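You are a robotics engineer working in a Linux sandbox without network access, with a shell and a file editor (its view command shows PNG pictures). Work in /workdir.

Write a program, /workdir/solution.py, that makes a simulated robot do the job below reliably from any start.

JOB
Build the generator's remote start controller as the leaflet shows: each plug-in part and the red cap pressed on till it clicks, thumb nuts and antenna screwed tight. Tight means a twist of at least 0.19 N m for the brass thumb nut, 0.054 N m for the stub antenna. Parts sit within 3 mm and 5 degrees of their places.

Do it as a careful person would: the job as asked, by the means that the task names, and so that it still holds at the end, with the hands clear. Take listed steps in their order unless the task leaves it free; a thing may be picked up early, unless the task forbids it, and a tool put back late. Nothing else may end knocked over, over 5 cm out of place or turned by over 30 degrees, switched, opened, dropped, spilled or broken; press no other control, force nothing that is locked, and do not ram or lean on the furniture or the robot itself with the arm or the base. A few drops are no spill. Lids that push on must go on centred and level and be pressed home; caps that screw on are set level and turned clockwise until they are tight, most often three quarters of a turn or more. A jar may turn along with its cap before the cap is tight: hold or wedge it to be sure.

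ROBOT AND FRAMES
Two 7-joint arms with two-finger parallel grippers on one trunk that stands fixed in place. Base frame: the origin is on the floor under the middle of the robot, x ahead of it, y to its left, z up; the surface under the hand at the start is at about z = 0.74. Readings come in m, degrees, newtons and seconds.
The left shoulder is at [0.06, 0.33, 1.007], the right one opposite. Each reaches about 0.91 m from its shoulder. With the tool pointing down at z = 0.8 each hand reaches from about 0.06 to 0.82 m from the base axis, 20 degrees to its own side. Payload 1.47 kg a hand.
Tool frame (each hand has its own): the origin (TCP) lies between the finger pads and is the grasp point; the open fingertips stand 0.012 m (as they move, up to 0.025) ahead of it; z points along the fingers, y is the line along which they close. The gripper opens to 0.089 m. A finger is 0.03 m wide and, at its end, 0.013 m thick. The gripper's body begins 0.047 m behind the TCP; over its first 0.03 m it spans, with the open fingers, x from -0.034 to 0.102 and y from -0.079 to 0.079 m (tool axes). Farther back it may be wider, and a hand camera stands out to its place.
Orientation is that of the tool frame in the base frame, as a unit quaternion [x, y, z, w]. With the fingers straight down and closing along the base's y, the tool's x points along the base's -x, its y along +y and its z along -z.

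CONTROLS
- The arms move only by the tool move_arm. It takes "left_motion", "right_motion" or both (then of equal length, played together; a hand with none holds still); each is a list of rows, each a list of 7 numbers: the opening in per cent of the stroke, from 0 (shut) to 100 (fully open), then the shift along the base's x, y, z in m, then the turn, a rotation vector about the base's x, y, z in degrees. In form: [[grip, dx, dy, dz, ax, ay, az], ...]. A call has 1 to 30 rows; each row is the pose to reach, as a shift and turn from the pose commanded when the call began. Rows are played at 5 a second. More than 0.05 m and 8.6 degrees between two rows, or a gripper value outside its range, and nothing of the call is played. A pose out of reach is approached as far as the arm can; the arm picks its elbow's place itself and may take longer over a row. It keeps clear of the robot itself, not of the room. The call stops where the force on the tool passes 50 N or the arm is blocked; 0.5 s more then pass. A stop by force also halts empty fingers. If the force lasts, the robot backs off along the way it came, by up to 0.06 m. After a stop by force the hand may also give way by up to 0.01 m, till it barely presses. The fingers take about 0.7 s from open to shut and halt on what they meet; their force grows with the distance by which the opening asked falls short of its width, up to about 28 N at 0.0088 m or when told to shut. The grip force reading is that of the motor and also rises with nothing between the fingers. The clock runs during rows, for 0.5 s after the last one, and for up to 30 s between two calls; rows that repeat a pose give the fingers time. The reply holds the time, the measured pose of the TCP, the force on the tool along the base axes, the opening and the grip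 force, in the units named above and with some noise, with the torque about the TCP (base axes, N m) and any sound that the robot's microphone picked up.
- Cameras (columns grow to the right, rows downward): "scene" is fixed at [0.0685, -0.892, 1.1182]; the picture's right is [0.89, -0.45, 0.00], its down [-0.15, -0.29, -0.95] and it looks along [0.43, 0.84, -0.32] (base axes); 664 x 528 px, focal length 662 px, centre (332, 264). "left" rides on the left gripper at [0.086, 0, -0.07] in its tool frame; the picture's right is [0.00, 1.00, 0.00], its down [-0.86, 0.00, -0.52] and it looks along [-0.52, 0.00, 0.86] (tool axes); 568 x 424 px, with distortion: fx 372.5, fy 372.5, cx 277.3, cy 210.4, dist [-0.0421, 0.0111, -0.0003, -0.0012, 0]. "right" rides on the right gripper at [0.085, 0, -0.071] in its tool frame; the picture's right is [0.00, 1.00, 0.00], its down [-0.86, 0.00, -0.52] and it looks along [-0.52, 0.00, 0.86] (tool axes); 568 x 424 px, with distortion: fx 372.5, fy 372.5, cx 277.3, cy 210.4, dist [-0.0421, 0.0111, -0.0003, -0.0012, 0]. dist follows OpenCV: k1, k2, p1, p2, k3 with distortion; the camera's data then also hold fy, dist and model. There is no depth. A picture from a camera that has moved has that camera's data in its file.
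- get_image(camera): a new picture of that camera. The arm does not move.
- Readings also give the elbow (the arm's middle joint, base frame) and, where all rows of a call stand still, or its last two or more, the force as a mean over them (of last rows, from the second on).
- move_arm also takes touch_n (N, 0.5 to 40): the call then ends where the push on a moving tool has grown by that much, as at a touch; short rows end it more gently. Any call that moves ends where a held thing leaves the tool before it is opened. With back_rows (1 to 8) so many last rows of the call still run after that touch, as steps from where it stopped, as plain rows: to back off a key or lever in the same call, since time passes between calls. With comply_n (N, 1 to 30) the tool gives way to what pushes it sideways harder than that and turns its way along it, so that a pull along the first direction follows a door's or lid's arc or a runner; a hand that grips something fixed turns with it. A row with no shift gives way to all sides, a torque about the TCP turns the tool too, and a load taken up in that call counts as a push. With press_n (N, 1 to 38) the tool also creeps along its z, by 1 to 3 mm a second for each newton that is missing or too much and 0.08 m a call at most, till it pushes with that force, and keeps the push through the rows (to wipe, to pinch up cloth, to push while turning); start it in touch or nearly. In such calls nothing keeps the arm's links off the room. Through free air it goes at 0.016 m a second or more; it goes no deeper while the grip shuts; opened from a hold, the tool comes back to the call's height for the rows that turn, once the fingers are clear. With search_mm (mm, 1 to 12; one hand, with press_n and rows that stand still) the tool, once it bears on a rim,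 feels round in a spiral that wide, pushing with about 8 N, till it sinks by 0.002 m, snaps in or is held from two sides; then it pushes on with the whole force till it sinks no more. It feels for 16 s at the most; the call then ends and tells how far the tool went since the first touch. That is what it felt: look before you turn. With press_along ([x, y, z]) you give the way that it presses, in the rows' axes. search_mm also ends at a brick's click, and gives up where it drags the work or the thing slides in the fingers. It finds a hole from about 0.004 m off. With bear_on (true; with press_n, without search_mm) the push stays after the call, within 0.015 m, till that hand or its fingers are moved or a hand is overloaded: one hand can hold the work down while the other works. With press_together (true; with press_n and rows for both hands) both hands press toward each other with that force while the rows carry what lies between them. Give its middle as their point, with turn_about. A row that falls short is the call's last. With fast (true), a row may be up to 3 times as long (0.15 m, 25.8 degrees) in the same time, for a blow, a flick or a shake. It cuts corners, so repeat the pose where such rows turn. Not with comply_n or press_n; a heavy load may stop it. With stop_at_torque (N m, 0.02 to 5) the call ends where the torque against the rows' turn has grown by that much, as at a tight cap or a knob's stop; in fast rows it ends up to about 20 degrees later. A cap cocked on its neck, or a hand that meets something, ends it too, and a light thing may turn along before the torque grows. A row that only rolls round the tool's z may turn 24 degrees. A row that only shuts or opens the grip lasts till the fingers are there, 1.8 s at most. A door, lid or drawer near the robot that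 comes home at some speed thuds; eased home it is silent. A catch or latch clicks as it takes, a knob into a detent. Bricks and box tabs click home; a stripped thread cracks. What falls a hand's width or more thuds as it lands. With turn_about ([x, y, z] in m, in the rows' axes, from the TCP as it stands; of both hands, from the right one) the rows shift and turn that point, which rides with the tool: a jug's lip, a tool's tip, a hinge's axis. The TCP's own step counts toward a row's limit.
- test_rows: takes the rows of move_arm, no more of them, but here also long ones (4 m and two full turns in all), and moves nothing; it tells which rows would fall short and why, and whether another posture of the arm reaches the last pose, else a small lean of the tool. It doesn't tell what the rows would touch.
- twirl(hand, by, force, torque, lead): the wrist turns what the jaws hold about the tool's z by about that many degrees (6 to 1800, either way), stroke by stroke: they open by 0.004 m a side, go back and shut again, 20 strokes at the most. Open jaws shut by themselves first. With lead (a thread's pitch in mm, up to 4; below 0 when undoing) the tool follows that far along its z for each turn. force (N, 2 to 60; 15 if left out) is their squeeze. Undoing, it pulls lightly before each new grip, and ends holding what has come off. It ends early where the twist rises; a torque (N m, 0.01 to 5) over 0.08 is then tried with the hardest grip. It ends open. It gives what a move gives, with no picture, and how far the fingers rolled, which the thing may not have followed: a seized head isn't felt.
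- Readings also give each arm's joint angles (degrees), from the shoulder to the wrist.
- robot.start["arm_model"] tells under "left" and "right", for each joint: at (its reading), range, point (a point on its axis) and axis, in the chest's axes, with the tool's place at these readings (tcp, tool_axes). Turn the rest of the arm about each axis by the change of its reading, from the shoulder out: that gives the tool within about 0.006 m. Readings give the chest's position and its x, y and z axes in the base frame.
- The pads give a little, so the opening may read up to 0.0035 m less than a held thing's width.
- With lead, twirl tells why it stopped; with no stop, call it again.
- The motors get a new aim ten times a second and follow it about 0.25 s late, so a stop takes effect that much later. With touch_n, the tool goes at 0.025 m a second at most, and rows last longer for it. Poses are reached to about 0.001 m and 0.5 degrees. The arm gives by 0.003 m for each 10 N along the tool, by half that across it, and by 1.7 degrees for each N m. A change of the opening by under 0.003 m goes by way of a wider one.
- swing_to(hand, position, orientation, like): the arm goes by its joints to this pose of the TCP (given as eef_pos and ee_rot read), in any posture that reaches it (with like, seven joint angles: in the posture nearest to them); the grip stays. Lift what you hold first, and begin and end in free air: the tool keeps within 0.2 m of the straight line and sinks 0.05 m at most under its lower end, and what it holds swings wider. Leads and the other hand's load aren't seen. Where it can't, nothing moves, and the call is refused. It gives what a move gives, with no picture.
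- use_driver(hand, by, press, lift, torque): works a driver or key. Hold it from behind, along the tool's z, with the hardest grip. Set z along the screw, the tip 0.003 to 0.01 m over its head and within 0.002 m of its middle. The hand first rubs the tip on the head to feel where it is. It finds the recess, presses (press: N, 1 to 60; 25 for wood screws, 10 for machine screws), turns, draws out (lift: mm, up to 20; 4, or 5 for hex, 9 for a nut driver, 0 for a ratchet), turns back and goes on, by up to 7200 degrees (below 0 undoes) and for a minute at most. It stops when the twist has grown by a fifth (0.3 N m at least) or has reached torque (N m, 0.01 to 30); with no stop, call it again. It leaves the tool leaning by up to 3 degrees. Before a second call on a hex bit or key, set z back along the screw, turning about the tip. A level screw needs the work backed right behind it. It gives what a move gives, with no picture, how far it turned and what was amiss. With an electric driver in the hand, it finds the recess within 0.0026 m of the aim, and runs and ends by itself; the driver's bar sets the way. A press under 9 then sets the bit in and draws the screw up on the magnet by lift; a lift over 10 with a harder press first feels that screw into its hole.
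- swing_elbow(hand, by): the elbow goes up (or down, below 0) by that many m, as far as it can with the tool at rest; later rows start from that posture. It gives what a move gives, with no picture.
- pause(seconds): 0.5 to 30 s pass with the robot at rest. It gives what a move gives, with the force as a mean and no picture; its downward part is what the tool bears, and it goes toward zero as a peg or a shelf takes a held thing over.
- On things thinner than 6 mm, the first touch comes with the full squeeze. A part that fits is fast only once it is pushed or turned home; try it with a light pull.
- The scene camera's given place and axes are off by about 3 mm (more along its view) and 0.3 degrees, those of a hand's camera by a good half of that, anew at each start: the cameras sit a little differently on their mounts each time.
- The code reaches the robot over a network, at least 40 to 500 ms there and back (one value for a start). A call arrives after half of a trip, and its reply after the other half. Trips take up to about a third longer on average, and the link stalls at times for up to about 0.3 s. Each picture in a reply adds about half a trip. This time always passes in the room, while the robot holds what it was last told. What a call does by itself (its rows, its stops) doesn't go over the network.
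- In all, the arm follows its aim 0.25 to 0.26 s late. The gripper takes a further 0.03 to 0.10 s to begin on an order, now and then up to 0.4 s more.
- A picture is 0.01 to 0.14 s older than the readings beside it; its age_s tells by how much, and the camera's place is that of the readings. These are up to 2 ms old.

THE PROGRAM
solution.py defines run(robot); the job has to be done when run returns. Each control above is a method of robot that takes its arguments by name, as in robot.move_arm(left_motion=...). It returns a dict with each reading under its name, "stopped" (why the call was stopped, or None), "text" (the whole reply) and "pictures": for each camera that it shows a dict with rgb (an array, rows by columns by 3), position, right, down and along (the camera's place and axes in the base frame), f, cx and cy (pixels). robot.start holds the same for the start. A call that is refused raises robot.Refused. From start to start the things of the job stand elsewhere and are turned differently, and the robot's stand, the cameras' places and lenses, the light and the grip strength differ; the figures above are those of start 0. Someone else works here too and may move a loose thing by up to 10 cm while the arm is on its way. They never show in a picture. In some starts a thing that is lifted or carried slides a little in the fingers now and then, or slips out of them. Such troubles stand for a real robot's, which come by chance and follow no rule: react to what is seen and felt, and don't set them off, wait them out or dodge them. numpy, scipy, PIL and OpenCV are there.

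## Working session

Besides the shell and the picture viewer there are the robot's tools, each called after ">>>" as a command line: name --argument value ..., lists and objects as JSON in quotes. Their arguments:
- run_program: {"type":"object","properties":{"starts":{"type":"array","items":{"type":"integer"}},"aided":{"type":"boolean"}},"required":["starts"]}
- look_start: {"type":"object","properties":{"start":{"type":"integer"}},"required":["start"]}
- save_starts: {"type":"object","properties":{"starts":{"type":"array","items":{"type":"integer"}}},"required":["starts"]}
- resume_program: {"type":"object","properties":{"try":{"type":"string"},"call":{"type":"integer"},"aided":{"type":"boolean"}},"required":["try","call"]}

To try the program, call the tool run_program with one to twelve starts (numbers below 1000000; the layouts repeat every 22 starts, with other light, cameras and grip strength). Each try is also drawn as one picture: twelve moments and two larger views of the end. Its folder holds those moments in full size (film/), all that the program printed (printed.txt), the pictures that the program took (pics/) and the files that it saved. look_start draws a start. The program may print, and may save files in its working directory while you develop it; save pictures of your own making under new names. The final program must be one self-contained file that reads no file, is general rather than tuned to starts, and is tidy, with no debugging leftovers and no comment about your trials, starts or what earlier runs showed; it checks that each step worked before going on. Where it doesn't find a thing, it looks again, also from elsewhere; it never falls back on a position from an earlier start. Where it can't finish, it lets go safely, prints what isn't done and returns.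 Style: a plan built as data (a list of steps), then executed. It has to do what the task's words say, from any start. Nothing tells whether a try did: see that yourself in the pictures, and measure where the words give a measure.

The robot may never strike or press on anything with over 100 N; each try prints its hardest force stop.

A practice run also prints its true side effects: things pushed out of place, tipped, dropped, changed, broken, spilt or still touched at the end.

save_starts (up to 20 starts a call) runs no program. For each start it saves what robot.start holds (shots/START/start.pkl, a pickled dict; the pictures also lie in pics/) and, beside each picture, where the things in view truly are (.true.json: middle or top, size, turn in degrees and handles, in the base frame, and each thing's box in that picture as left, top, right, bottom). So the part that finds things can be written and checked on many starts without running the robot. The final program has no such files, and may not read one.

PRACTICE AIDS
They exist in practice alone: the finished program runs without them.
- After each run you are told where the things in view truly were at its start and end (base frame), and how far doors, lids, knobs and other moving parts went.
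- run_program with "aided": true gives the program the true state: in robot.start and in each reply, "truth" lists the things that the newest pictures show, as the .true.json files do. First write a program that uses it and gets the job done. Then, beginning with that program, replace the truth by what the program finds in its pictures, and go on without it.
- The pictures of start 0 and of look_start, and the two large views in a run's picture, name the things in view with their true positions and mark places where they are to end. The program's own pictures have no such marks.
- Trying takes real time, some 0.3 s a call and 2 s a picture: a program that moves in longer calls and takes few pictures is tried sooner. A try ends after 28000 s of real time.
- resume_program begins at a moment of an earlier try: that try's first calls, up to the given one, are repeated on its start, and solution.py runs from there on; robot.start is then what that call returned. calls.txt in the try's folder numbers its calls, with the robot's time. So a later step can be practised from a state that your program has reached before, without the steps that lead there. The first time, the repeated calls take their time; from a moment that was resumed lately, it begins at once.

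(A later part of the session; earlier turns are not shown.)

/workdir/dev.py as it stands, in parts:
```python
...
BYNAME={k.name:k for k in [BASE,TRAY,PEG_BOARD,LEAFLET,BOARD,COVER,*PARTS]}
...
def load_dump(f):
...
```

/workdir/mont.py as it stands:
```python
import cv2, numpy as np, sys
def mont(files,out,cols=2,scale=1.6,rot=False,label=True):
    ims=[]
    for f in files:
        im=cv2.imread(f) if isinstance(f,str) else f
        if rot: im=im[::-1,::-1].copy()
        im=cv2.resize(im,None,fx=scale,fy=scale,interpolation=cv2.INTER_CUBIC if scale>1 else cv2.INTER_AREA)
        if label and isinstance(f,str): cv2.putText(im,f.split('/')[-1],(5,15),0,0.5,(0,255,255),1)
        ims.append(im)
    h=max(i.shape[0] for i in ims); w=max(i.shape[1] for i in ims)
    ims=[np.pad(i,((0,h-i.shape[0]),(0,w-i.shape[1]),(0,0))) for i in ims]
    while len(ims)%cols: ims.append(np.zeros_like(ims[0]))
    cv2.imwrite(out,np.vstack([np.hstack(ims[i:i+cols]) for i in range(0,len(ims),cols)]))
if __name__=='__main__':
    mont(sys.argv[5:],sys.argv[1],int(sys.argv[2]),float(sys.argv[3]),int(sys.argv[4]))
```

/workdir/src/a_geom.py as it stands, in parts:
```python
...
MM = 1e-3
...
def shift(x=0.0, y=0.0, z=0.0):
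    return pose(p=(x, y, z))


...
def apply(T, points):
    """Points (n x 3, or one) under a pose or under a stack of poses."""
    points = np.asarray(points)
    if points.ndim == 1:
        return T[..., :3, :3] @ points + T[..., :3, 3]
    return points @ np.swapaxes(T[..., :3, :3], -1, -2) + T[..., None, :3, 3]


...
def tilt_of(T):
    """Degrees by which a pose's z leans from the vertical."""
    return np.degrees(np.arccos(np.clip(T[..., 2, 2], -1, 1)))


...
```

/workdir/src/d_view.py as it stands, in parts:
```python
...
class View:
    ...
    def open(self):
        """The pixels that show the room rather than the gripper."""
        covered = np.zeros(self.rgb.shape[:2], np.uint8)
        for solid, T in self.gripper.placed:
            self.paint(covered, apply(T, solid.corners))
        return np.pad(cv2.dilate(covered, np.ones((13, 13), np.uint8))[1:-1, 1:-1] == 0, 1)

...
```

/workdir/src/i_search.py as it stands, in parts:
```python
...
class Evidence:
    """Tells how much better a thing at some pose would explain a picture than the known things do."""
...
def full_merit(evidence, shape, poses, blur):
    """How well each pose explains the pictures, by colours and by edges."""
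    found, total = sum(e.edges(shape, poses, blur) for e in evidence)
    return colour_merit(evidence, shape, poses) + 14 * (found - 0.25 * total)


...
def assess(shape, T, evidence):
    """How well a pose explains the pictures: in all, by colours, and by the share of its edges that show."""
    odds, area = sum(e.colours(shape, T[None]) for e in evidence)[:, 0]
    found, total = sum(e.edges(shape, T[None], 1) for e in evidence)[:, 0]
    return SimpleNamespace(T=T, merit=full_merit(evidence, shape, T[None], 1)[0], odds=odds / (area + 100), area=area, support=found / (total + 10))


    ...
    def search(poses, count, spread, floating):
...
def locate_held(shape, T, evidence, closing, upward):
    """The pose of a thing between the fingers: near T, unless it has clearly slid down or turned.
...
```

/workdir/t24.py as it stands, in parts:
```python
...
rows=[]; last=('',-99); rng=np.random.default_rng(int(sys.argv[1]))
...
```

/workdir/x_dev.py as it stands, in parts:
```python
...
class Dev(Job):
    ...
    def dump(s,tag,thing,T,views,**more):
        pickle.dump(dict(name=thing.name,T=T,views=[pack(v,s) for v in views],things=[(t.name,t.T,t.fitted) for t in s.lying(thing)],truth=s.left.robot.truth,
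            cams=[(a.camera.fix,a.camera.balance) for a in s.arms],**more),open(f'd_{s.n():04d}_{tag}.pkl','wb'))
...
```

```bash
cd /workdir; sed -n 80,100p dev.py | cut -c1-200; cat > t35.py <<'EOF'
from dev import *
# first in-hand picture after each take, for one family of kinds: errors of prior and of fit against the truth
pat=sys.argv[1]; rows=[]
for log in sorted(glob.glob('runs/02[2-9]_start*/log.txt')):
    take=None;n=0
    for l in open(log):
        w=l.split()
        if w and w[0].isdigit(): n=int(w[0])
        if l.startswith('TAKE'): take=l
        if l.startswith('HOLD') and take:
            f=os.path.dirname(log)+f'/d_{n:04d}_hold.pkl'
            if re.search(pat,take) and take.strip().endswith('] 0') and 'TRUTH' in l and os.path.exists(f): rows.append((f,take))
            take=None
out=[]
for f,take in rows:
    d=pickle.load(open(f,'rb')); k=BYNAME[d['name']]; c=apply(d['T'],k.shape.middle)
    t=min([t for t in d['truth'] if t['name']==d['name']],key=lambda t:np.linalg.norm(t['centre']-c))
    e=(c-t['centre'])*1e3
    if np.linalg.norm(e)>15: continue
    out.append((f,e,t['tilt'],float(tilt_of(d['T'])),re.search(r'tilt (\d+ \d+) firm (\S+)',take).groups(),t['centre']))
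pickle.dump(out,open(f'/tmp/rows_{pat[:4]}.pkl','wb'))
E=np.array([o[1] for o in out]); print(len(out),'mean',E.mean(0),'sd',E.std(0),'pct abs',np.percentile(np.abs(E),[50,90,97],axis=0).T.round(1).tolist(),'tilt',np.percentile([o[2] for o in out],[50,90,97]))
for f,e,tt,tp,g,_ in out:
    if np.abs(e).max()>1.6 or tt>3: print(f[5:8],f[14:17],f[-13:-9],g,e.round(1),tt,round(tp))
EOF
for k in fuse "relay" "block" "module" "cap|antenna"; do echo == $k; python3 t35.py "$k" | cut -c1-200 | head -22; done
```

```text
    for n,T,fit in d['things']: t=Thing(BYNAME[n],T); t.fitted=t.sure=fit; th.append(t)
    d['things']=th; d['kind']=BYNAME[d['name']]
    for c in cams:
        vs=[v for v in views if v.camera is c]
        if vs: learn_colours(c,vs)
    return d
class FakeRobot:
    class Refused(Exception): pass
def load_state(start,tag,cls=None):
    st=pickle.load(open(f'/workdir/states/{start}_{tag}.pkl','rb')); r=FakeRobot(); r.start=st['start']; S=(cls or Job)(r)
    for n,T,f in st['things']: S.things.append(Thing(BYNAME[n],T)); S.things[-1].fitted=S.things[-1].sure=f
    return S
def load_survey(run,start):
    st=pickle.load(open(f'/workdir/states/{start}_s-1.pkl','rb')); S=load_state(start,'s-1'); cams={}
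    for a,(fix,bal,room,*_) in zip(S.arms,st['arms']):
        a.camera.fix,a.camera.balance,a.camera.room=fix,bal,room; a.camera.materials=material_densities(bal); cams[a.name]=a.camera
    fs=[f for f in sorted(glob.glob(f'/workdir/runs/{run}/pics/*.png')) if 'scene' not in f and int(os.path.basename(f).split('_')[0])<=st['n']]
    return S,[load_view(f,cams[f[:-4].split('_')[-1]]) for f in fs]
== fuse
86 mean [-0.138 -0.112  0.505] sd [0.517 0.791 0.862] pct abs [[0.4, 0.9, 1.2], [0.5, 1.1, 1.5], [0.6, 1.1, 2.5]] tilt [1.   2.   3.45]
029 168 1042 ('37 50', '0.73') [-0.7 -1.4  0.2] 4 0
029 168 1237 ('14 0', '1.68') [-0.1 -3.8  0.6] 14 0
029 169 0451 ('59 30', '0.74') [-0.2 -0.   2.3] 1 0
029 169 0526 ('62 25', '0.69') [0.1 0.7 4. ] 2 0
029 171 0619 ('57 30', '0.87') [-0.1  0.6  2.8] 0 0
029 183 0409 ('28 0', '1.48') [-1.6  0.3  1.1] 4 0
029 183 0448 ('42 45', '0.67') [0.5 1.4 4.5] 2 0
029 183 0961 ('32 55', '0.75') [-0.3 -1.7  0.9] 3 1
== relay
122 mean [-0.093 -0.09  -0.019] sd [0.657 0.614 0.953] pct abs [[0.4, 1.1, 1.4], [0.5, 1.0, 1.3], [0.3, 1.3, 3.2]] tilt [0.   1.   1.37]
022 138 0621 ('0 0', '1.42') [-1.7  0.3 -1.4] 1 0
025 144 0759 ('0 0', '1.58') [-1.8 -0.3  0.6] 0 0
027 146 0831 ('0 0', '1.58') [ 0.  -0.4  2.4] 0 0
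027 148 1401 ('0 0', '1.58') [-0.1  0.7  3.5] 0 0
027 151 0859 ('15 15', '1.54') [-0.3 -0.9  3.9] 1 0
027 151 0947 ('56 15', '1.23') [ 0.4 -0.6  3.1] 4 0
029 169 0662 ('0 0', '1.62') [ 0.8 -0.2  3. ] 1 0
029 170 1058 ('0 0', '1.68') [-0.2 -0.3  3.4] 1 0
029 170 1145 ('30 60', '1.37') [-0.2  1.4 -2. ] 4 0
029 174 0917 ('0 0', '1.42') [-1.8 -0.2 -0. ] 0 0
029 183 1769 ('0 0', '1.58') [0.2 0.7 3.5] 2 0
== block
58 mean [-0.121  0.078  0.578] sd [0.66  0.856 0.99 ] pct abs [[0.4, 1.1, 1.3], [0.5, 1.4, 1.9], [0.5, 1.0, 3.6]] tilt [0. 1. 2.]
027 146 0568 ('10 10', '1.34') [-0.4 -1.8  4. ] 1 1
027 151 0704 ('30 60', '1.33') [-0.4 -1.9  0.3] 2 0
027 151 0760 ('30 60', '1.28') [-0.1 -2.   0.5] 2 0
029 168 1298 ('5 5', '0.89') [0.5 0.4 3.5] 1 0
029 169 0557 ('10 10', '1.15') [0.3 2.2 5.2] 8 0
029 170 0537 ('0 0', '1.68') [-1.  -1.7  0.1] 1 0
029 183 1583 ('0 0', '1.61') [-0.4  0.4  2. ] 0 0
== module
55 mean [-0.2    0.002  0.128] sd [0.691 0.66  0.878] pct abs [[0.5, 1.1, 1.4], [0.5, 1.0, 1.4], [0.3, 1.2, 2.8]] tilt [0.   2.   4.14]
022 140 0664 ('0 0', '1.65') [-0.3  0.   3. ] 1 0
027 147 1993 ('0 0', '1.03') [ 1.5  0.4 -1. ] 6 0
027 147 2037 ('7 0', '1.58') [0.5 0.9 0.9] 12 0
029 169 0611 ('0 0', '1.22') [-1.4  0.1  2.1] 0 0
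029 170 0856 ('0 0', '1.6') [ 0.9 -1.5  3.1] 0 0
029 183 1681 ('0 0', '1.6') [-0.4  0.8  2.7] 0 0
== cap|antenna
64 mean [-0.135  0.028 -0.198] sd [0.822 0.892 0.424] pct abs [[0.5, 1.4, 1.5], [0.7, 1.4, 1.6], [0.3, 0.8, 0.9]] tilt [1.   3.   5.11]
022 142 0089 ('2 10', '1.69') [ 0.3  1.2 -0.6] 5 0
025 140 0150 ('0 0', '1.69') [-0.6 -0.2 -0.8] 10 0
027 150 1582 ('3 0', '1.69') [-0.4  0.5 -0.7] 4 0
029 168 1996 ('5 0', '1.69') [-0.6  0.3  0.3] 6 0
029 171 1273 ('54 0', '1.56') [-0.6 -0.4 -0.9] 5 0
029 172 0107 ('3 0', '1.69') [ 1.9 -0.7 -0.2] 1 0
029 172 1540 ('0 0', '1.69') [ 1.2 -1.6 -0.2] 1 0
029 183 2406 ('0 20', '1.54') [ 1.5  1.5 -0.7] 5 0
029 183 2427 ('0 0', '1.69') [-0.1  1.9  0.4] 1 0
029 183 2454 ('0 0', '1.69') [-0.4  2.3  0. ] 1 0
```

```bash
cd /workdir; cat > t36.py <<'EOF'
from dev import *
pat=sys.argv[1]; res=[]
for f,e,tt,tp,g,tc in pickle.load(open(f'/tmp/rows_{pat}.pkl','rb')):
    d=load_dump(f); k=d['kind']; T=d['T']; v=d['views'][0]; ev=Evidence(v,d['things'],True)
    up=T[:3,:3]@d['source'][2,:3]; cl=d['tool'][:3,1]
    fit=locate_held(k.shape,T,ev,cl,up)
    drops=np.array([shift(z=-x)@T for x in np.arange(0,6.1,0.5)*MM]); m=full_merit([ev],k.shape,drops,1); P=drops[m.argmax()]; a=assess(k.shape,P,[ev])
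    m2=full_merit([ev],k.shape,np.array([fit.T,P]),2)
    c=apply(fit.T,k.shape.middle); e2=(c-tc)*1e3
    res.append((f,e,e2,tt,float(tilt_of(fit.T)),fit.merit-a.merit,m2[0]-m2[1],fit.support,a.support,fit.area,g,(T[2,3]-P[2,3])*1e3))
pickle.dump(res,open(f'/tmp/res_{pat}.pkl','wb'))
E,E2=np.array([r[1] for r in res]),np.array([r[2] for r in res])
print(pat,'prior rms',np.sqrt((E**2).mean(0)),'fit rms',np.sqrt((E2**2).mean(0)),'tilt prior',np.sqrt(np.mean([r[3]**2 for r in res])).round(1),'fit>=',np.sqrt(np.mean([(r[3]-r[4])**2 for r in res])).round(1))
for f,e,e2,tt,tf,gain,gain2,s,s0,area,g,drop in res:
    if tt>3 or tf>4 or np.abs(e[:2]).max()>1.7 or np.abs(e2[:2]).max()>1.7: print(f[14:17],f[-13:-9],g[0],e.round(1),e2.round(1),f'{tt}/{tf:.0f} gain {gain:.0f} {gain2:.0f} sup {s:.2f} {s0:.2f} A{area:.0f} drop {drop:.1f}')
EOF
(python3 t36.py fuse > /tmp/a1.txt; python3 t36.py bloc >> /tmp/a1.txt; python3 t36.py modu >> /tmp/a1.txt ) & (python3 t36.py rela > /tmp/a2.txt; python3 t36.py 'cap|' >> /tmp/a2.txt); wait; cut -c1-140 /tmp/a1.txt /tmp/a2.txt
```

```text
fuse prior rms [0.535 0.799 0.999] fit rms [0.479 0.902 0.857] tilt prior 2.1 fit>= 1.8
147 0816 62 25 [0.9 1.4 1.1] [ 0.9  2.2 -0.2] 0/2 gain 100 50 sup 0.55 0.50 A802 drop 1.0
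168 1042 37 50 [-0.7 -1.4  0.2] [-1.1 -1.3  0.2] 4/1 gain -188 -80 sup 0.37 0.46 A277 drop 4.0
168 1148 37 50 [0.  0.8 1. ] [ 0.3  2.6 -0.6] 1/7 gain 324 284 sup 0.54 0.45 A277 drop 4.0
168 1193 3 25 [ 0.2  1.  -0.2] [ 0.2  2.1 -3.6] 3/4 gain 425 394 sup 0.36 0.37 A541 drop 1.0
168 1237 14 0 [-0.1 -3.8  0.6] [ 0.1 -2.8 -2.1] 14/17 gain 1012 941 sup 0.46 0.14 A802 drop 4.5
170 0463 14 0 [-0.5 -0.   0.7] [-0.6  1.3 -1.7] 3/4 gain 442 324 sup 0.48 0.37 A747 drop 1.0
174 0616 42 45 [-0.3 -0.8  0. ] [-0.4 -0.7 -0.3] 2/4 gain 325 243 sup 0.54 0.49 A839 drop 0.5
183 0364 37 50 [-0.2  0.   0.1] [ 0.  1. -1.] 1/6 gain 57 36 sup 0.61 0.59 A277 drop 3.0
183 0409 28 0 [-1.6  0.3  1.1] [-0.7 -0.4 -1. ] 4/3 gain 468 242 sup 0.45 0.30 A676 drop 1.0
183 0448 42 45 [0.5 1.4 4.5] [0.7 0.2 0.3] 2/10 gain 242 115 sup 0.54 0.50 A806 drop 4.0
183 0961 32 55 [-0.3 -1.7  0.9] [-0.1  0.1 -2.6] 3/3 gain 687 601 sup 0.43 0.26 A440 drop 0.5
bloc prior rms [0.671 0.86  1.146] fit rms [0.797 0.932 0.749] tilt prior 1.3 fit>= 1.1
140 0616 0 0 [-0.2  0.2  0.5] [-0.5  2.3 -0.5] 1/1 gain 539 189 sup 0.40 0.25 A456 drop 0.0
142 0498 0 0 [-1.4  0.7  0.2] [-2.   0.1 -0.7] 0/1 gain 404 257 sup 0.40 0.31 A764 drop 0.0
146 0568 10 10 [-0.4 -1.8  4. ] [-0.9 -1.5  0.6] 1/1 gain 149 -57 sup 0.46 0.41 A483 drop 3.5
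151 0704 30 60 [-0.4 -1.9  0.3] [-0.1 -0.2 -2. ] 2/1 gain 1247 778 sup 0.66 0.35 A596 drop 0.0
151 0760 30 60 [-0.1 -2.   0.5] [ 0.  -0.9 -0.6] 2/2 gain 385 13 sup 0.61 0.44 A398 drop 0.0
169 0557 10 10 [0.3 2.2 5.2] [-0.7  1.7  0.4] 8/8 gain 1037 893 sup 0.41 0.11 A516 drop 6.0
169 0584 0 0 [-0.3  0.8  0.8] [-1.1  3.  -1.1] 1/1 gain 688 323 sup 0.37 0.17 A427 drop 0.0
170 0537 0 0 [-1.  -1.7  0.1] [-2.1 -1.6 -1.1] 1/0 gain 258 87 sup 0.47 0.40 A819 drop 0.0
171 0821 0 0 [-1.1  1.   0.9] [-1.1  2.  -1. ] 1/0 gain 119 59 sup 0.37 0.36 A469 drop 1.0
173 0622 0 0 [-0.4  0.6  0.6] [-2.   0.2 -0.4] 1/1 gain 696 475 sup 0.36 0.24 A739 drop 0.0
modu prior rms [0.72  0.66  0.887] fit rms [0.569 1.124 0.913] tilt prior 2.1 fit>= 0.7
221 0218 39 25 [ 1.4  0.3 -1.4] [ 0.1 -2.1 -1.3] 2/1 gain 1576 1497 sup 0.62 0.26 A624 drop 0.0
143 0600 59 5 [0.8 0.2 0.3] [ 0.6  2.8 -1.2] 0/2 gain 719 572 sup 0.37 0.24 A826 drop 0.0
147 1993 0 0 [ 1.5  0.4 -1. ] [-0.6  3.2 -2.4] 6/6 gain 918 1085 sup 0.33 0.13 A752 drop 0.0
147 2037 7 0 [0.5 0.9 0.9] [ 1.1 -0.4 -0.4] 12/10 gain 736 641 sup 0.44 0.29 A857 drop 4.5
148 0724 0 0 [-0.3 -1.4 -0.3] [ 0.  -2.3 -1.7] 2/2 gain 325 58 sup 0.49 0.42 A822 drop 0.5
170 0737 54 25 [-0.2 -0.7  0.2] [ 0.  -1.8 -0.9] 1/1 gain 338 145 sup 0.59 0.52 A844 drop 0.5
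170 0856 0 0 [ 0.9 -1.5  3.1] [ 0.6 -1.9 -0.9] 0/0 gain 120 -153 sup 0.61 0.54 A814 drop 3.5
rela prior rms [0.664 0.62  0.953] fit rms [0.562 0.646 1.14 ] tilt prior 0.8 fit>= 1.8
138 0621 0 0 [-1.7  0.3 -1.4] [-0.1  0.7 -1.2] 1/2 gain 1340 1322 sup 0.55 0.25 A734 drop 1.0
141 0798 30 60 [ 1.2 -0.8 -0.6] [ 1.5 -1.7 -2.2] 0/2 gain 347 150 sup 0.49 0.36 A554 drop 2.5
144 0759 0 0 [-1.8 -0.3  0.6] [-1.5 -0.7 -0.8] 0/2 gain 261 -54 sup 0.50 0.34 A766 drop 1.5
146 0708 60 30 [-0.6 -1.1 -0.8] [ 0.  -1.6 -0.8] 1/8 gain 1357 1131 sup 0.42 0.12 A975 drop 0.0
146 0761 45 45 [-1.1 -0.4 -0.1] [ 0.  -0.5 -2. ] 1/12 gain 981 897 sup 0.52 0.27 A956 drop 0.0
151 0859 15 15 [-0.3 -0.9  3.9] [-1.  -1.4 -0.6] 1/5 gain 454 311 sup 0.41 0.32 A762 drop 3.0
151 0947 56 15 [ 0.4 -0.6  3.1] [ 2.  -0.5  0.4] 4/4 gain 202 347 sup 0.39 0.34 A881 drop 3.5
170 1145 30 60 [-0.2  1.4 -2. ] [ 0.6 -0.6 -3.4] 4/5 gain 856 1044 sup 0.47 0.25 A764 drop 2.0
174 0917 0 0 [-1.8 -0.2 -0. ] [-0.3  0.2 -0.2] 0/2 gain 172 127 sup 0.43 0.38 A840 drop 2.5
cap| prior rms [0.833 0.892 0.468] fit rms [0.86  0.804 0.64 ] tilt prior 2.3 fit>= 1.6
142 0089 2 10 [ 0.3  1.2 -0.6] [-0.1  1.4 -0.6] 5/3 gain 749 448 sup 0.50 0.32 A1104 drop 0.5
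140 0150 0 0 [-0.6 -0.2 -0.8] [-1.   0.4 -0.8] 10/3 gain 535 416 sup 0.28 0.21 A1024 drop 0.0
143 1086 0 0 [-0.1 -0.4  0.1] [ 1.8  0.3 -1.2] 1/2 gain 559 311 sup 0.42 0.32 A1036 drop 0.0
147 2523 10 10 [-0.9  0.2 -0.5] [-1.8 -0.2 -0.7] 1/1 gain 304 158 sup 0.32 0.22 A633 drop 0.0
150 1560 61 40 [-0.5 -0.8 -0.7] [-2.  -1.  -0.4] 3/2 gain 321 286 sup 0.42 0.31 A746 drop 0.0
150 1582 3 0 [-0.4  0.5 -0.7] [-0.1  0.1 -0.6] 4/2 gain 543 289 sup 0.35 0.23 A1036 drop 0.0
168 1996 5 0 [-0.6  0.3  0.3] [-0.4 -0.5 -0.4] 6/2 gain 565 370 sup 0.27 0.23 A987 drop 0.5
171 1273 54 0 [-0.6 -0.4 -0.9] [ 0.3 -0.6 -1.2] 5/1 gain 388 99 sup 0.32 0.25 A1033 drop 0.0
172 0107 3 0 [ 1.9 -0.7 -0.2] [ 0.  -1.  -0.2] 1/1 gain 1711 1432 sup 0.39 0.10 A1038 drop 0.0
173 1103 0 0 [-1.   1.1  0.1] [-2.   1.7 -1.6] 0/3 gain 700 427 sup 0.40 0.27 A1009 drop 0.5
183 2406 0 20 [ 1.5  1.5 -0.7] [ 0.3  0.5 -0.9] 5/5 gain 197 81 sup 0.45 0.37 A1122 drop 3.0
183 2427 0 0 [-0.1  1.9  0.4] [0.2 1.4 0. ] 1/2 gain 310 56 sup 0.40 0.31 A1023 drop 0.5
183 2454 0 0 [-0.4  2.3  0. ] [-0.5  2.2 -0. ] 1/1 gain 266 100 sup 0.39 0.29 A637 drop 1.5
```

```bash
cd /workdir; cat > t37.py <<'EOF'
import pickle,numpy as np
R=[r for p in ('fuse','bloc','modu','rela','cap|') for r in pickle.load(open(f'/tmp/res_{p}.pkl','rb'))]
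E,E2=np.array([r[1] for r in R]),np.array([r[2] for r in R]); g=np.array([r[7]-r[8] for r in R]); tt=np.array([r[3] for r in R]); tf=np.array([r[4] for r in R]); drop=np.array([r[11] for r in R])
for lo,hi in ((-1,0.03),(0.03,0.08),(0.08,0.13),(0.13,0.19),(0.19,0.26),(0.26,1)):
    m=(g>=lo)&(g<hi); d=(E2-E)[m,:2]; w=-(E[m,:2]*d).sum()/(d*d).sum()
    wt=(tt[m]*tf[m]).sum()/(tf[m]**2).sum()
    print(lo,hi,m.sum(),'w',round(w,2),'wt<=',round(wt,2),[round(float(np.sqrt(((E[m,:2]+x*d)**2).sum(1).mean())),2) for x in (0,w,1)])
w=np.clip(g/0.3,0.3,0.9)[:,None]
for name,X in (('prior',E),('fit',E2),('half',(E+E2)/2),('blend',E+w*(E2-E))):
    n=np.linalg.norm(X[:,:2],axis=1); print(name,np.percentile(n,[50,90,97,99,100]).round(2))
for name,z in (('prior',E[:,2]),('fit',E2[:,2]),('drop',E[:,2]-drop),('half',(E[:,2]+E2[:,2])/2),('fit+',np.minimum(E2[:,2]+0.7,E[:,2]))): print(name,z.mean().round(2),np.percentile(np.abs(z),[50,90,97,99,100]).round(2))
EOF
python3 t37.py
```

```text
-1 0.03 39 w 0.03 wt<= 0.48 [0.91, 0.91, 1.01]
0.03 0.08 94 w 0.29 wt<= 0.52 [0.99, 0.98, 1.07]
0.08 0.13 92 w 0.3 wt<= 0.4 [0.99, 0.96, 1.11]
0.13 0.19 78 w 0.49 wt<= 0.62 [0.98, 0.87, 0.99]
0.19 0.26 49 w 0.47 wt<= 0.44 [1.01, 0.84, 1.05]
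0.26 1 33 w 0.54 wt<= 0.71 [1.32, 1.03, 1.25]
prior [0.87 1.51 1.81 2.04 3.85]
fit [0.82 1.67 2.24 2.69 3.3 ]
half [0.77 1.38 1.85 2.04 3.34]
blend [0.79 1.42 1.81 2.11 2.94]
prior 0.18 [0.37 1.06 2.99 3.88 5.25]
fit -0.44 [0.4  1.25 2.48 3.7  4.5 ]
drop -0.66 [0.48 2.33 3.91 4.96 5.72]
half -0.13 [0.35 1.1  1.73 2.41 2.94]
fit+ -0.14 [0.35 1.05 1.78 3.   3.8 ]
```

```bash
cd /workdir; cat > t38.py <<'EOF'
import re,glob,collections,numpy as np
S=collections.defaultdict(list)
for f in sorted(glob.glob('runs/02[2-9]_start*/log.txt')):
    ev=None;n=0
    for l in open(f):
        w=l.split()
        if w and w[0].isdigit(): n=int(w[0])
        if l.startswith('TAKE'): ev=dict(k=' '.join(w[1:4]),t=re.search(r'tilt (\d+ \d+)',l)[1],s='',n=n,click=False,searches=0,run=f[14:17],far=0)
        if not ev: continue
        if l.startswith('HEIGHT'): ev['s']+=' H'+w[1]+re.sub(r'\s+',',',l[l.index('['):].strip()).replace('[,','[')
        m=re.search(r'first touch: \[(.*?)\]',l)
        if m and 'search_mm' in l:
            d=np.array(eval(m[1]))*1e3; ev['s']+=f" S({d[0]:.1f},{d[1]:.1f},{d[2]:.1f})"+('ok' if 'sank' in l else ''); ev['searches']+=1; ev['far']=max(ev['far'],np.hypot(*d[:2]))
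        elif 'press_n' in l: ev['s']+=' P'+re.search(r"press_n': (\d+)",l)[1]+'F'+str(round(float(np.hypot(*eval(re.search(r'F (\[.*?\])',l)[1])[:2]))))
        if 'heard' in l and 'snap' in l: ev['click']=True; ev['s']+=' CLICK'
        if l.startswith(('RELEASE','RECOVER')) and ev['s']:
            k=[x for x in('fuse','relay','block','module','cap','nut','antenna','board','cover') if x in ev['k']][0]
            S[k].append(ev); ev['s']+=' '+w[0][:3]; ev=None
for k,E in S.items():
    print('==',k,len(E),'searched',sum(e['searches']>0 for e in E),'twice',sum(e['searches']>1 for e in E),'noclick',sum(not e['click'] for e in E), 'far',np.percentile([e['far'] for e in E if e['searches']] or [0],[50,90,100]).round(1))
    for e in E:
        if e['searches']>1 or (k in('fuse','relay','block','module','cap') and not e['click']): print(e['run'],e['n'],e['t'],e['s'][:190])
EOF
python3 t38.py
```

```text
== board 23 searched 5 twice 0 noclick 23 far [2.9 3.4 3.5]
== nut 88 searched 55 twice 1 noclick 88 far [1.9 4.1 6.9]
141 864 0 0  H14.0[0.2,-0.2] S(-2.5,-4.4,0.2) H14.2[-1.9,-4.6] H12.6[0.1,-1.1] S(-0.6,-2.6,-8.2)ok H4.3[-0.,-4.] REL
== fuse 86 searched 59 twice 0 noclick 11 far [2.1 4.4 8.8]
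139 471 32 55  H7.9[0.8,0.3] H7.9[0.8,0.3] P15F2 P22F4 REL
146 335 52 35  H7.3[0.5,0.5] H7.3[0.5,0.5] P15F1 P22F2 REL
148 390 52 35  H8.2[1.9,0.4] H8.2[1.9,0.4] P15F6 P22F8 REL
168 1137 37 50  H11.3[1.2,-0.5] S(-8.5,2.4,-15.1)ok H-3.8[-8.2,2.8] P15F3 P22F1 REL
168 1179 3 25  H8.2[0.4,-0.7] H8.2[0.4,-0.7] P15F4 P22F8 REL
170 407 57 30  H11.2[0.3,-0.9] S(3.3,-3.2,-11.2)ok H0.4[3.3,-3.1] P15F2 P22F7 REL
172 430 37 50  H9.0[0.,0.] S(3.3,3.1,-5.6)ok H3.1[2.8,3.2] P15F2 P22F2 REL
173 357 62 25  H7.4[1.3,-0.4] H7.4[1.3,-0.4] P15F6 P22F8 REL
174 404 62 25  H7.4[1.2,0.1] H7.4[1.2,0.1] P15F6 P22F7 REL
183 345 37 50  H9.9[-0.7,0.,] S(4.0,-5.1,-10.8)ok H-0.5[3.1,-4.5] P15F6 P22F10 REL
183 424 42 45  H15.8[-0.8,2.4] S(-0.8,-0.5,-0.9) H10.5[-1.1,2.8] REC
== block 45 searched 14 twice 0 noclick 1 far [1.7 3.1 3.4]
170 525 0 0  H5.1[-0.6,-0.3] H5.1[-0.6,-0.3] P15F5 P22F9 REL
== module 44 searched 42 twice 0 noclick 1 far [1.  2.4 3. ]
147 1980 0 0  H2.4[-0.5,-0.6] H2.4[-0.5,-0.6] P15F5 P22F9 REL
== relay 89 searched 89 twice 1 noclick 7 far [1.8 3.2 5.1]
140 710 0 0  H7.3[1.1,-0.2] S(1.3,1.6,-4.6) H2.5[1.2,0.,] P15F8 P22F14 REL
142 608 0 0  H8.3[-0.,0.3] S(1.8,-1.0,-4.3)ok H4.2[1.8,-0.7] P15F9 P22F13 REL
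150 706 53 0  H7.6[-0.5,0.1] S(0.2,-0.9,-3.0)ok H4.4[-0.6,-0.1] P15F8 P22F14 REL
170 933 5 5  H7.0[1.2,1.4] S(1.5,2.4,-4.6) H2.5[1.7,1.9] P15F7 P22F12 REL
170 1047 0 0  H13.7[0.9,4.6] S(-1.5,-3.4,0.1)ok H13.8[0.,1.9] H14.8[0.1,3.2] S(0.4,-0.3,-2.5) H12.5[0.8,2.2] H12.2[0.8,1.3] S(-1.6,-1.4,0.3)ok H12.6[0.,0.7] REC
172 1284 52 0  H8.6[-0.6,0.6] S(-1.0,-4.8,-7.0) H2.3[-0.9,-1.1] P15F8 P22F12 REL
173 805 55 15  H7.9[0.1,0.,] S(4.1,-3.0,-3.1)ok H4.8[3.8,-2.1] P15F5 P22F9 REL
== cover 25 searched 5 twice 2 noclick 25 far [3.7 4.9 5.7]
140 944 5 5  H17.6[0.6,0.3] S(2.5,-4.6,-8.9)ok H8.9[4.3,1.7] H17.2[0.7,1.6] S(2.7,-5.0,-8.1)ok H9.2[4.4,1.4] H18.3[0.,0.4] S(2.6,-4.1,-8.2)ok H8.9[5.5,1.8] REC
143 817 20 20  H18.0[-0.4,1.3] S(-1.2,3.0,-9.0)ok H9.5[-0.,-3.9] H14.6[0.5,-0.7] S(0.6,-3.8,-5.5)ok H8.2[0.1,-0.7] H13.4[-0.2,-1.,] S(0.6,-3.4,-5.3)ok H8.1[1.4,-1.5] REC
== cap 22 searched 15 twice 0 noclick 1 far [1.2 2.6 3.3]
140 1418 0 0  H1.5[0.7,-0.1] H1.5[0.7,-0.1] P15F5 P22F9 REL
== antenna 21 searched 9 twice 0 noclick 21 far [2.1 2.7 3. ]
```

```bash
cd /workdir; wc -l src/*.py x_*.py; cat mk.sh; cat src/n_job.py
```

```text
   111 src/a_geom.py
   199 src/b_shape.py
   154 src/c_models.py
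   209 src/d_view.py
    70 src/e_kinds.py
    91 src/f_terrain.py
    65 src/g_kin.py
   138 src/h_arm.py
   362 src/i_search.py
   256 src/j_grips.py
   101 src/k_station.py
   206 src/l_eyes.py
   173 src/m_hands.py
   322 src/n_job.py
    16 x_all.py
    12 x_cal.py
    55 x_common.py
    15 x_data.py
   170 x_dev.py
    71 x_geo.py
    52 x_geo2.py
    39 x_survey.py
    17 x_survey2.py
    26 x_t1.py
    44 x_t2.py
    38 x_t3.py
    17 x_t4.py
     4 x_t5.py
    24 x_t6.py
    13 x_t7.py
    18 x_t8.py
  3088 total
#!/bin/bash
cd /workdir
( echo "import os; os.environ['OMP_NUM_THREADS']=os.environ['OPENBLAS_NUM_THREADS']='1'"; cat src/[a-y]_*.py x_dev.py "$@" ) > solution.py
python3 -m py_compile solution.py && wc -l solution.py

# ---------------------------------------------------------------- the job

# The ways in which things go on: the method that puts one on its seat, and the method that makes sure of it there.
SET_ON, PLUG_IN, SCREW_ON = ('lower_on', 'check_place'), ('press_in', 'click_home'), ('thread_on', 'screw_tight')

# tight (N m): the twist that it has to withstand; final (N m): the twist that it is then given; pitch and length (mm) of
# the thread; tips (mm): how far above the seat the fingertips turn it
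Thread = collections.namedtuple('Thread', 'tight final pitch length tips')
NUT_THREAD, ANTENNA_THREAD = Thread(0.2, 0.27, 1.0, 7, 5), Thread(0.06, 0.085, 0.7, 2.2, 55)

# host and seat (mm): where the thing goes; entry (mm): how far above its seat it first meets the host;
# lean (degrees): how far the tool may lean on it
Step = collections.namedtuple('Step', 'way kind host seat entry lean thread', defaults=(0, None))

PLAN = [
    Step(SET_ON, BOARD, BASE, (0, 0, POST_TOP), 19),
    *[Step(SCREW_ON, NUT, BASE, (a * BOARD_STUD, 0, POST_TOP + BOARD_TOP), 17, thread=NUT_THREAD) for a in SIDES],
    *[Step(PLUG_IN, FUSES[colour], BOARD, (x, 0, SOCKET_TOP), 11.2, 55) for colour, x in FUSE_X.items()],
    *[Step(PLUG_IN, BLOCKS[colour], BOARD, (x, FRONT_Y, SOCKET_TOP), 8, 15) for colour, x in BLOCK_X.items()],
    *[Step(PLUG_IN, MODULES[colour], BOARD, (x, FRONT_Y, SOCKET_TOP), 7.2, 15) for colour, x in MODULE_X.items()],
    *[Step(PLUG_IN, RELAY, BOARD, (x, RELAY_Y, SOCKET_TOP), 8, 15) for x in RELAY_X],
    Step(SET_ON, COVER, BASE, (0, 0, PLATE_TOP), 21, 35),
    *[Step(SCREW_ON, NUT, BASE, (a * EAR_STUD, 0, PLATE_TOP + EAR_TOP), 17, thread=NUT_THREAD) for a in SIDES],
    Step(PLUG_IN, CAP, COVER, (*CAP_STEM, 75), 10, 10),
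    Step(SCREW_ON, ANTENNA, COVER, (*ANTENNA_STUD, 72.8), 11, thread=ANTENNA_THREAD),
]


class Job(Hands):
    """Carries out the steps of the plan."""
    TRIES = 10
    ROLL = 23  # degrees that the wrist rolls in one row
    HOME = 2.5 * MM  # how near its seat a thing counts as on it

    def seat(self, step):
        return self.the(step.host).T @ shift(*np.multiply(step.seat, MM))

    def goals(self, step):
        """The poses in which the thing may be let go."""
        return shift(z=MM * (step.thread.length if step.thread else 2 * step.kind.large)) @ self.seat(step) @ step.kind.symmetries

    def choose(self, kind):
        """The loose thing of a kind that is the easiest to take; it is looked for if none is known."""
        for stops in (self.SWEEP, self.SECOND_SWEEP, None):
            things = [thing for thing in self.things if thing.kind is kind and not thing.fitted]
            if things:
                return min(things, key=lambda thing: tilt_of(thing.T) / 100 + distance(thing.T, self.the(BASE).T))
            if stops:
                self.search_everywhere(stops)
        raise Trouble(f'no {kind.name} was found')

    def in_the_way(self, step):
        """The loose parts that lie where a step needs room; those of its own kind last."""
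        seat = self.seat(step)
        things = [thing for thing in self.neighbours(Thing(step.kind, seat), 0.02) if thing.centre[2] > seat[2, 3] - 0.03]
        return sorted(things, key=lambda thing: thing.kind is step.kind)

    def fetch(self, step):
        """Clears the seat and takes the thing, after laying it better if need be; returns the grip."""
        for _ in range(8):
            blockers = self.in_the_way(step)
            thing = blockers[0] if blockers else self.choose(step.kind)
            self.inspect(thing)
            if thing.kind is step.kind and len(blockers) < 2:
                grip = self.plan_direct(thing, step)
                if grip:
                    self.take(thing, grip)
                    return grip
                if thing.kind.large:
                    raise Trouble(f'the {thing.name} is out of reach')
                self.set_aside(thing, self.goals(step), step.lean)
            elif blockers:
                self.set_aside(thing)
        raise Trouble(f'the {step.kind.name} could not be laid so as to be gripped')

    def plan_direct(self, thing, step):
        if any(self.lies_on(other, thing) for other in self.neighbours(thing, 3 * MM)) and not thing.kind.large:
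            return None
        grip = direct_grip(self.arms, self.terrain(thing), thing, self.goals(step), step.lean)
        return grip if grip and grip.firmness > FIRM else None

    def aim(self, step, grip):
        """Brings the load just over its seat, measuring it on the way; returns the pose that it is to take."""
        arm = grip.arm
        goal = self.seat(step) @ pose((inv(self.seat(step)) @ grip.goal)[:3, :3])
        clear = 0.065 if step.kind is COVER else max(step.entry * MM + 0.012, 0.025)
        self.bring(arm, goal, clear + 0.012)
        for _ in range(3):
            aimed = shift(z=clear) @ goal
            arm.move(aimed @ inv(arm.hold), speed=0.08, rest=1)
            self.measure_hold(arm)
            if distance(arm.load.T, aimed) < 2.5 * MM and angle_between(arm.load.T, aimed) < 4:
                break
        arm.settle(shift(z=step.entry * MM + 0.003) @ goal @ inv(arm.hold), speed=0.06, touch_n=8 if step.kind is COVER else None)
        return goal

    def height(self, arm, goal):
        """How far the load is above a pose."""
        self.check_load(arm)
        return arm.load.T[2, 3] - goal[2, 3]

    def start(self, step, grip, depth, force):
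        """Lowers the load into or over what takes it, feeling about if need be, till it is within `depth` of its seat."""
        arm, arm.clicked = grip.arm, False
        for _ in range(3):
            goal = self.aim(step, grip)
            arm.move(shift(z=-0.003) @ goal @ inv(arm.hold), speed=0.015, touch_n=3.5)
            if self.height(arm, goal) > depth and not arm.clicked:
                arm.press(force, (0, 0), search_mm=4)
            if step.kind.large and self.height(arm, goal) > depth:
                arm.press(force, 1.5 * np.sin(np.linspace(0, 2 * math.pi, 20)))
            if self.height(arm, goal) <= depth or arm.clicked:
                return SimpleNamespace(thing=arm.load, arm=arm, goal=goal, width=arm.gap, turned=0, doubtful=False)
            self.withdraw(arm)
        raise Trouble(f'the {step.kind.name} did not find its seat')

    def find_rise(self, placed):
        """How far a part stands above its seat, seen from two sides."""
        thing = placed.thing
        rise = self.rise(thing, placed.goal, self.close_views(placed.arm, thing))
        if rise is None:
            raise Lost(thing)
        thing.T = shift(z=rise) @ placed.goal
        return rise

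    def lower_on(self, step, grip):
        """Lowers the board or the cover over its studs."""
        placed = self.start(step, grip, 4.5 * MM, 10)
        self.release(grip.arm, 3 * MM)
        return placed

    def check_place(self, step, placed):
        """Makes sure that the board or the cover lies in its place."""
        thing = placed.thing
        thing.T = placed.goal
        self.inspect(thing)
        if distance(thing.T, placed.goal) > self.HOME or angle_between(thing.T, placed.goal) > 2:
            raise Misplaced(f'the {thing.name} is not in its place')

    def press_in(self, step, grip):
        """Presses a part into its socket."""
        arm, placed = grip.arm, self.start(step, grip, step.entry * MM - self.HOME, 10)
        for force in (15, 22):
            if not arm.clicked:
                arm.press(force)
        self.check_load(arm)
        self.release(arm, 2 * MM)
        return placed

    def click_home(self, step, placed):
        """Makes sure that a part has clicked home; if not, pushes it with the shut fingers."""
        if not placed.arm.clicked:
            self.find_rise(placed)
            self.push(placed.arm, placed.thing)
        if not placed.arm.clicked and self.find_rise(placed) > MM:
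            raise (Misplaced if placed.doubtful else Trouble)(f'the {step.kind.name} did not click')
        placed.thing.T = placed.goal

    def push(self, arm, thing):
        """Presses on the top of a part with the shut fingers."""
        top = apply(thing.T, thing.shape.high * Z)
        tools = np.array([pose(thing.T[:3, :3] @ tool_axes(heading(yaw), 0), top + fingertip(0) * Z) for yaw in range(0, 360, 90)])
        room = self.terrain(thing).room(apply(shift(z=-0.01) @ tools, fingers_shape(0).outside), 3, FINE)
        tool = tools[np.argmax(arm.ease(self.terrain(), tools) + room / MM - angle_between(tools, arm.tool) / 360)]
        arm.set_opening(0)
        self.approach(arm, shift(z=0.035) @ tool, tool)
        arm.move(shift(z=-0.004) @ tool, speed=0.02, touch_n=4)
        for force in (20, 35):
            arm.press(force)
            if arm.clicked:
                break
        self.withdraw(arm)
        arm.set_opening(0.05)

    def thread_on(self, step, grip):
        """Sets a nut or the antenna on its stud; the antenna is given two turns to stand by itself."""
        arm, thread = grip.arm, step.thread
        placed = self.start(step, grip, thread.length * MM + self.HOME, 8)
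        if step.kind is ANTENNA:
            placed.turned, _ = arm.twirl(720, thread.final, lead=thread.pitch)
        self.release(arm, 2.5 * MM)
        placed.thing.T = shift(z=thread.length * MM) @ placed.goal
        return placed

    def screw_tight(self, step, placed):
        """Turns a nut or the antenna down its stud till it is tight; looks at it if that comes too soon or not at all."""
        arm, thing, thread = placed.arm, placed.thing, step.thread
        if placed.doubtful and self.find_rise(placed) > thread.length * MM + 2 * self.HOME:
            raise Misplaced(f'the {thing.name} is not on its thread')
        tool, span = self.longest_roll(placed, thread.tips * MM)
        arm.set_opening(placed.width + 5 * MM)
        self.approach(arm, shift(z=self.HOVER) @ tool, tool)
        try:
            arm.settle(shift(z=thing.shape.high[2] + (thread.length + 4 - thread.tips) * MM) @ tool)
            if not arm.feel_to(tool):
                raise Trouble(f'the fingers met something on their way down to the {thing.name}')
            tight = self.run_down(placed, thread, tool, span)
        finally:
            arm.set_opening(placed.width + 5 * MM)
            self.withdraw(arm)
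        if not tight or placed.turned < 0.6 * 360 * thread.length / thread.pitch and self.find_rise(placed) > self.HOME:
            raise Trouble(f'the {thing.name} did not get tight on its seat')
        thing.T = placed.goal

    def longest_roll(self, placed, tips):
        """The longest clockwise roll around a part that the open fingers have room for: the tool's first pose, and the degrees."""
        arm, terrain, width = placed.arm, self.terrain(placed.thing), round(placed.width / MM)
        first = pose(tool_axes(Y, 0), placed.goal[:3, 3] + (fingertip(placed.width) + tips) * Z)
        yaws = np.arange(150, -151, -2) - arm.side * arm.kinematics.inverse(first[None])[0][0, 6]
        tools = nudge(first, spins(yaws))
        free = terrain.room(apply(tools, finger_sweep(width, 2)), 3, FINE) > 0.9 * MM
        free &= terrain.room(apply(tools, palm_outline(width)), 1, (3,)) > 2.9 * MM
        spans = np.array([2 * np.argmin(np.r_[free[k:k + 70], False]) - 2 for k in range(len(free))])
        best = np.argmax(spans - angle_between(tools, arm.tool) / 60)
        if spans[best] < 14:
            raise Trouble(f'there is no room to turn the {placed.thing.name}')
        span = min(spans[best], self.ROLL * round(spans[best] / self.ROLL))
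        return nudge(tools[best], spins((span - spans[best]) / 2)), span

    def run_down(self, placed, thread, tool, span):
        """Turns a part in strokes of `span` degrees from the tool's pose; tells whether it got tight."""
        arm, expected = placed.arm, 360 * thread.length / thread.pitch
        arm.set_opening(placed.width - 5 * MM)
        if arm.gap < placed.width - 3.5 * MM:
            raise Trouble(f'the {placed.thing.name} is not between the fingers')
        if span > 100:
            return any(self.twist(placed, thread, tool, 720, lead=thread.pitch) for _ in range(4 + round(expected / 720)))
        rolls = np.linspace(0, -span, 1 + math.ceil(span / self.ROLL))
        angles = np.r_[rolls, rolls[-1], rolls[::-1]]
        openings = placed.width + np.where(np.arange(len(angles)) <= len(rolls), -4 * MM, 4.5 * MM)
        repeats, due = 30 // len(angles), True
        for _ in range(round((expected + 1500) / span / repeats)):
            if due and self.twist(placed, thread, tool, min(span, 42)):
                return True
            arm.opening = openings[-1]
            arm.move(tool)
            arm.play(spins(np.tile(angles, repeats)), np.tile(openings, repeats), stop_at_torque=0.1)
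            placed.turned += span * repeats / (2 if arm.stopped else 1)
            due = arm.stopped or placed.turned > expected + 360
        return False

    def twist(self, placed, thread, tool, degrees, **options):
        """Turns a part; tells whether it withstands the twist that counts as tight, and if so gives it the final one."""
        for _ in range(3):
            rolled, withstood = self.twirl_from(placed, tool, degrees, thread.tight, **options)
            if not withstood:
                return False
            if rolled <= 6:
                break
        for _ in range(2):
            self.twirl_from(placed, tool, min(degrees, 36), thread.final, **options)
        return True

    def twirl_from(self, placed, tool, degrees, torque, **options):
        """Turns a part from the tool's pose, which is centred on it meanwhile."""
        arm = placed.arm
        arm.set_opening(placed.width + 4.5 * MM)
        arm.move(tool)
        rolled, withstood = arm.twirl(degrees, torque, **options)
        closing = arm.tool[:3, 1]
        tool[:3, 3] += closing * (closing @ (arm.tool[:3, 3] - tool[:3, 3]))
        placed.turned += rolled
        return rolled, withstood

    def recover(self, trouble):
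        """Gets the hands empty and clear after some trouble, and looks for what has gone missing."""
        lost = trouble.thing if isinstance(trouble, Lost) else None
        again = lost and self.was_given_up(lost)
        if lost:
            self.things.remove(lost)
            self.given_up.append(lost)
        for arm in self.arms:
            if arm.tool[2, 3] < self.table + 0.2:
                self.withdraw(arm)
            if arm.load:
                self.check_load(arm)
                self.put_down(arm, arm.source)
        if lost and not again:
            self.search_around(np.r_[lost.centre[:2], self.table])

    def finish(self):
        """Leaves the hands empty and clear."""
        try:
            self.recover(None)
            for arm in self.arms:
                self.park(arm)
        except Trouble as trouble:
            print(f'The arms are not parked: {trouble}')

    def carry_out(self, step):
        """Does one step, and tries again after any trouble."""
        put, secure = (getattr(self, name) for name in step.way)
        trouble = placed = None
        for arm in self.arms:
            arm.tried = []
        for _ in range(self.TRIES):
            try:
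                if trouble:
                    self.recover(trouble)
                placed = placed or put(step, self.fetch(step))
                secure(step, placed)
                placed.thing.fitted = True
                return
            except Trouble as next_trouble:
                trouble, placed = next_trouble, None if isinstance(next_trouble, Misplaced) else placed
                if placed:
                    placed.doubtful = True
                print(f'{step.kind.name}: {trouble}')
        raise trouble


def run(robot):
    job, left = Job(robot), list(PLAN)
    try:
        job.survey()
        while left:
            job.carry_out(left[0])
            left.pop(0)
    except Trouble as trouble:
        print(f'Stopped: {trouble}. Not done: ' + ', '.join(step.kind.name for step in left))
    job.finish()
```

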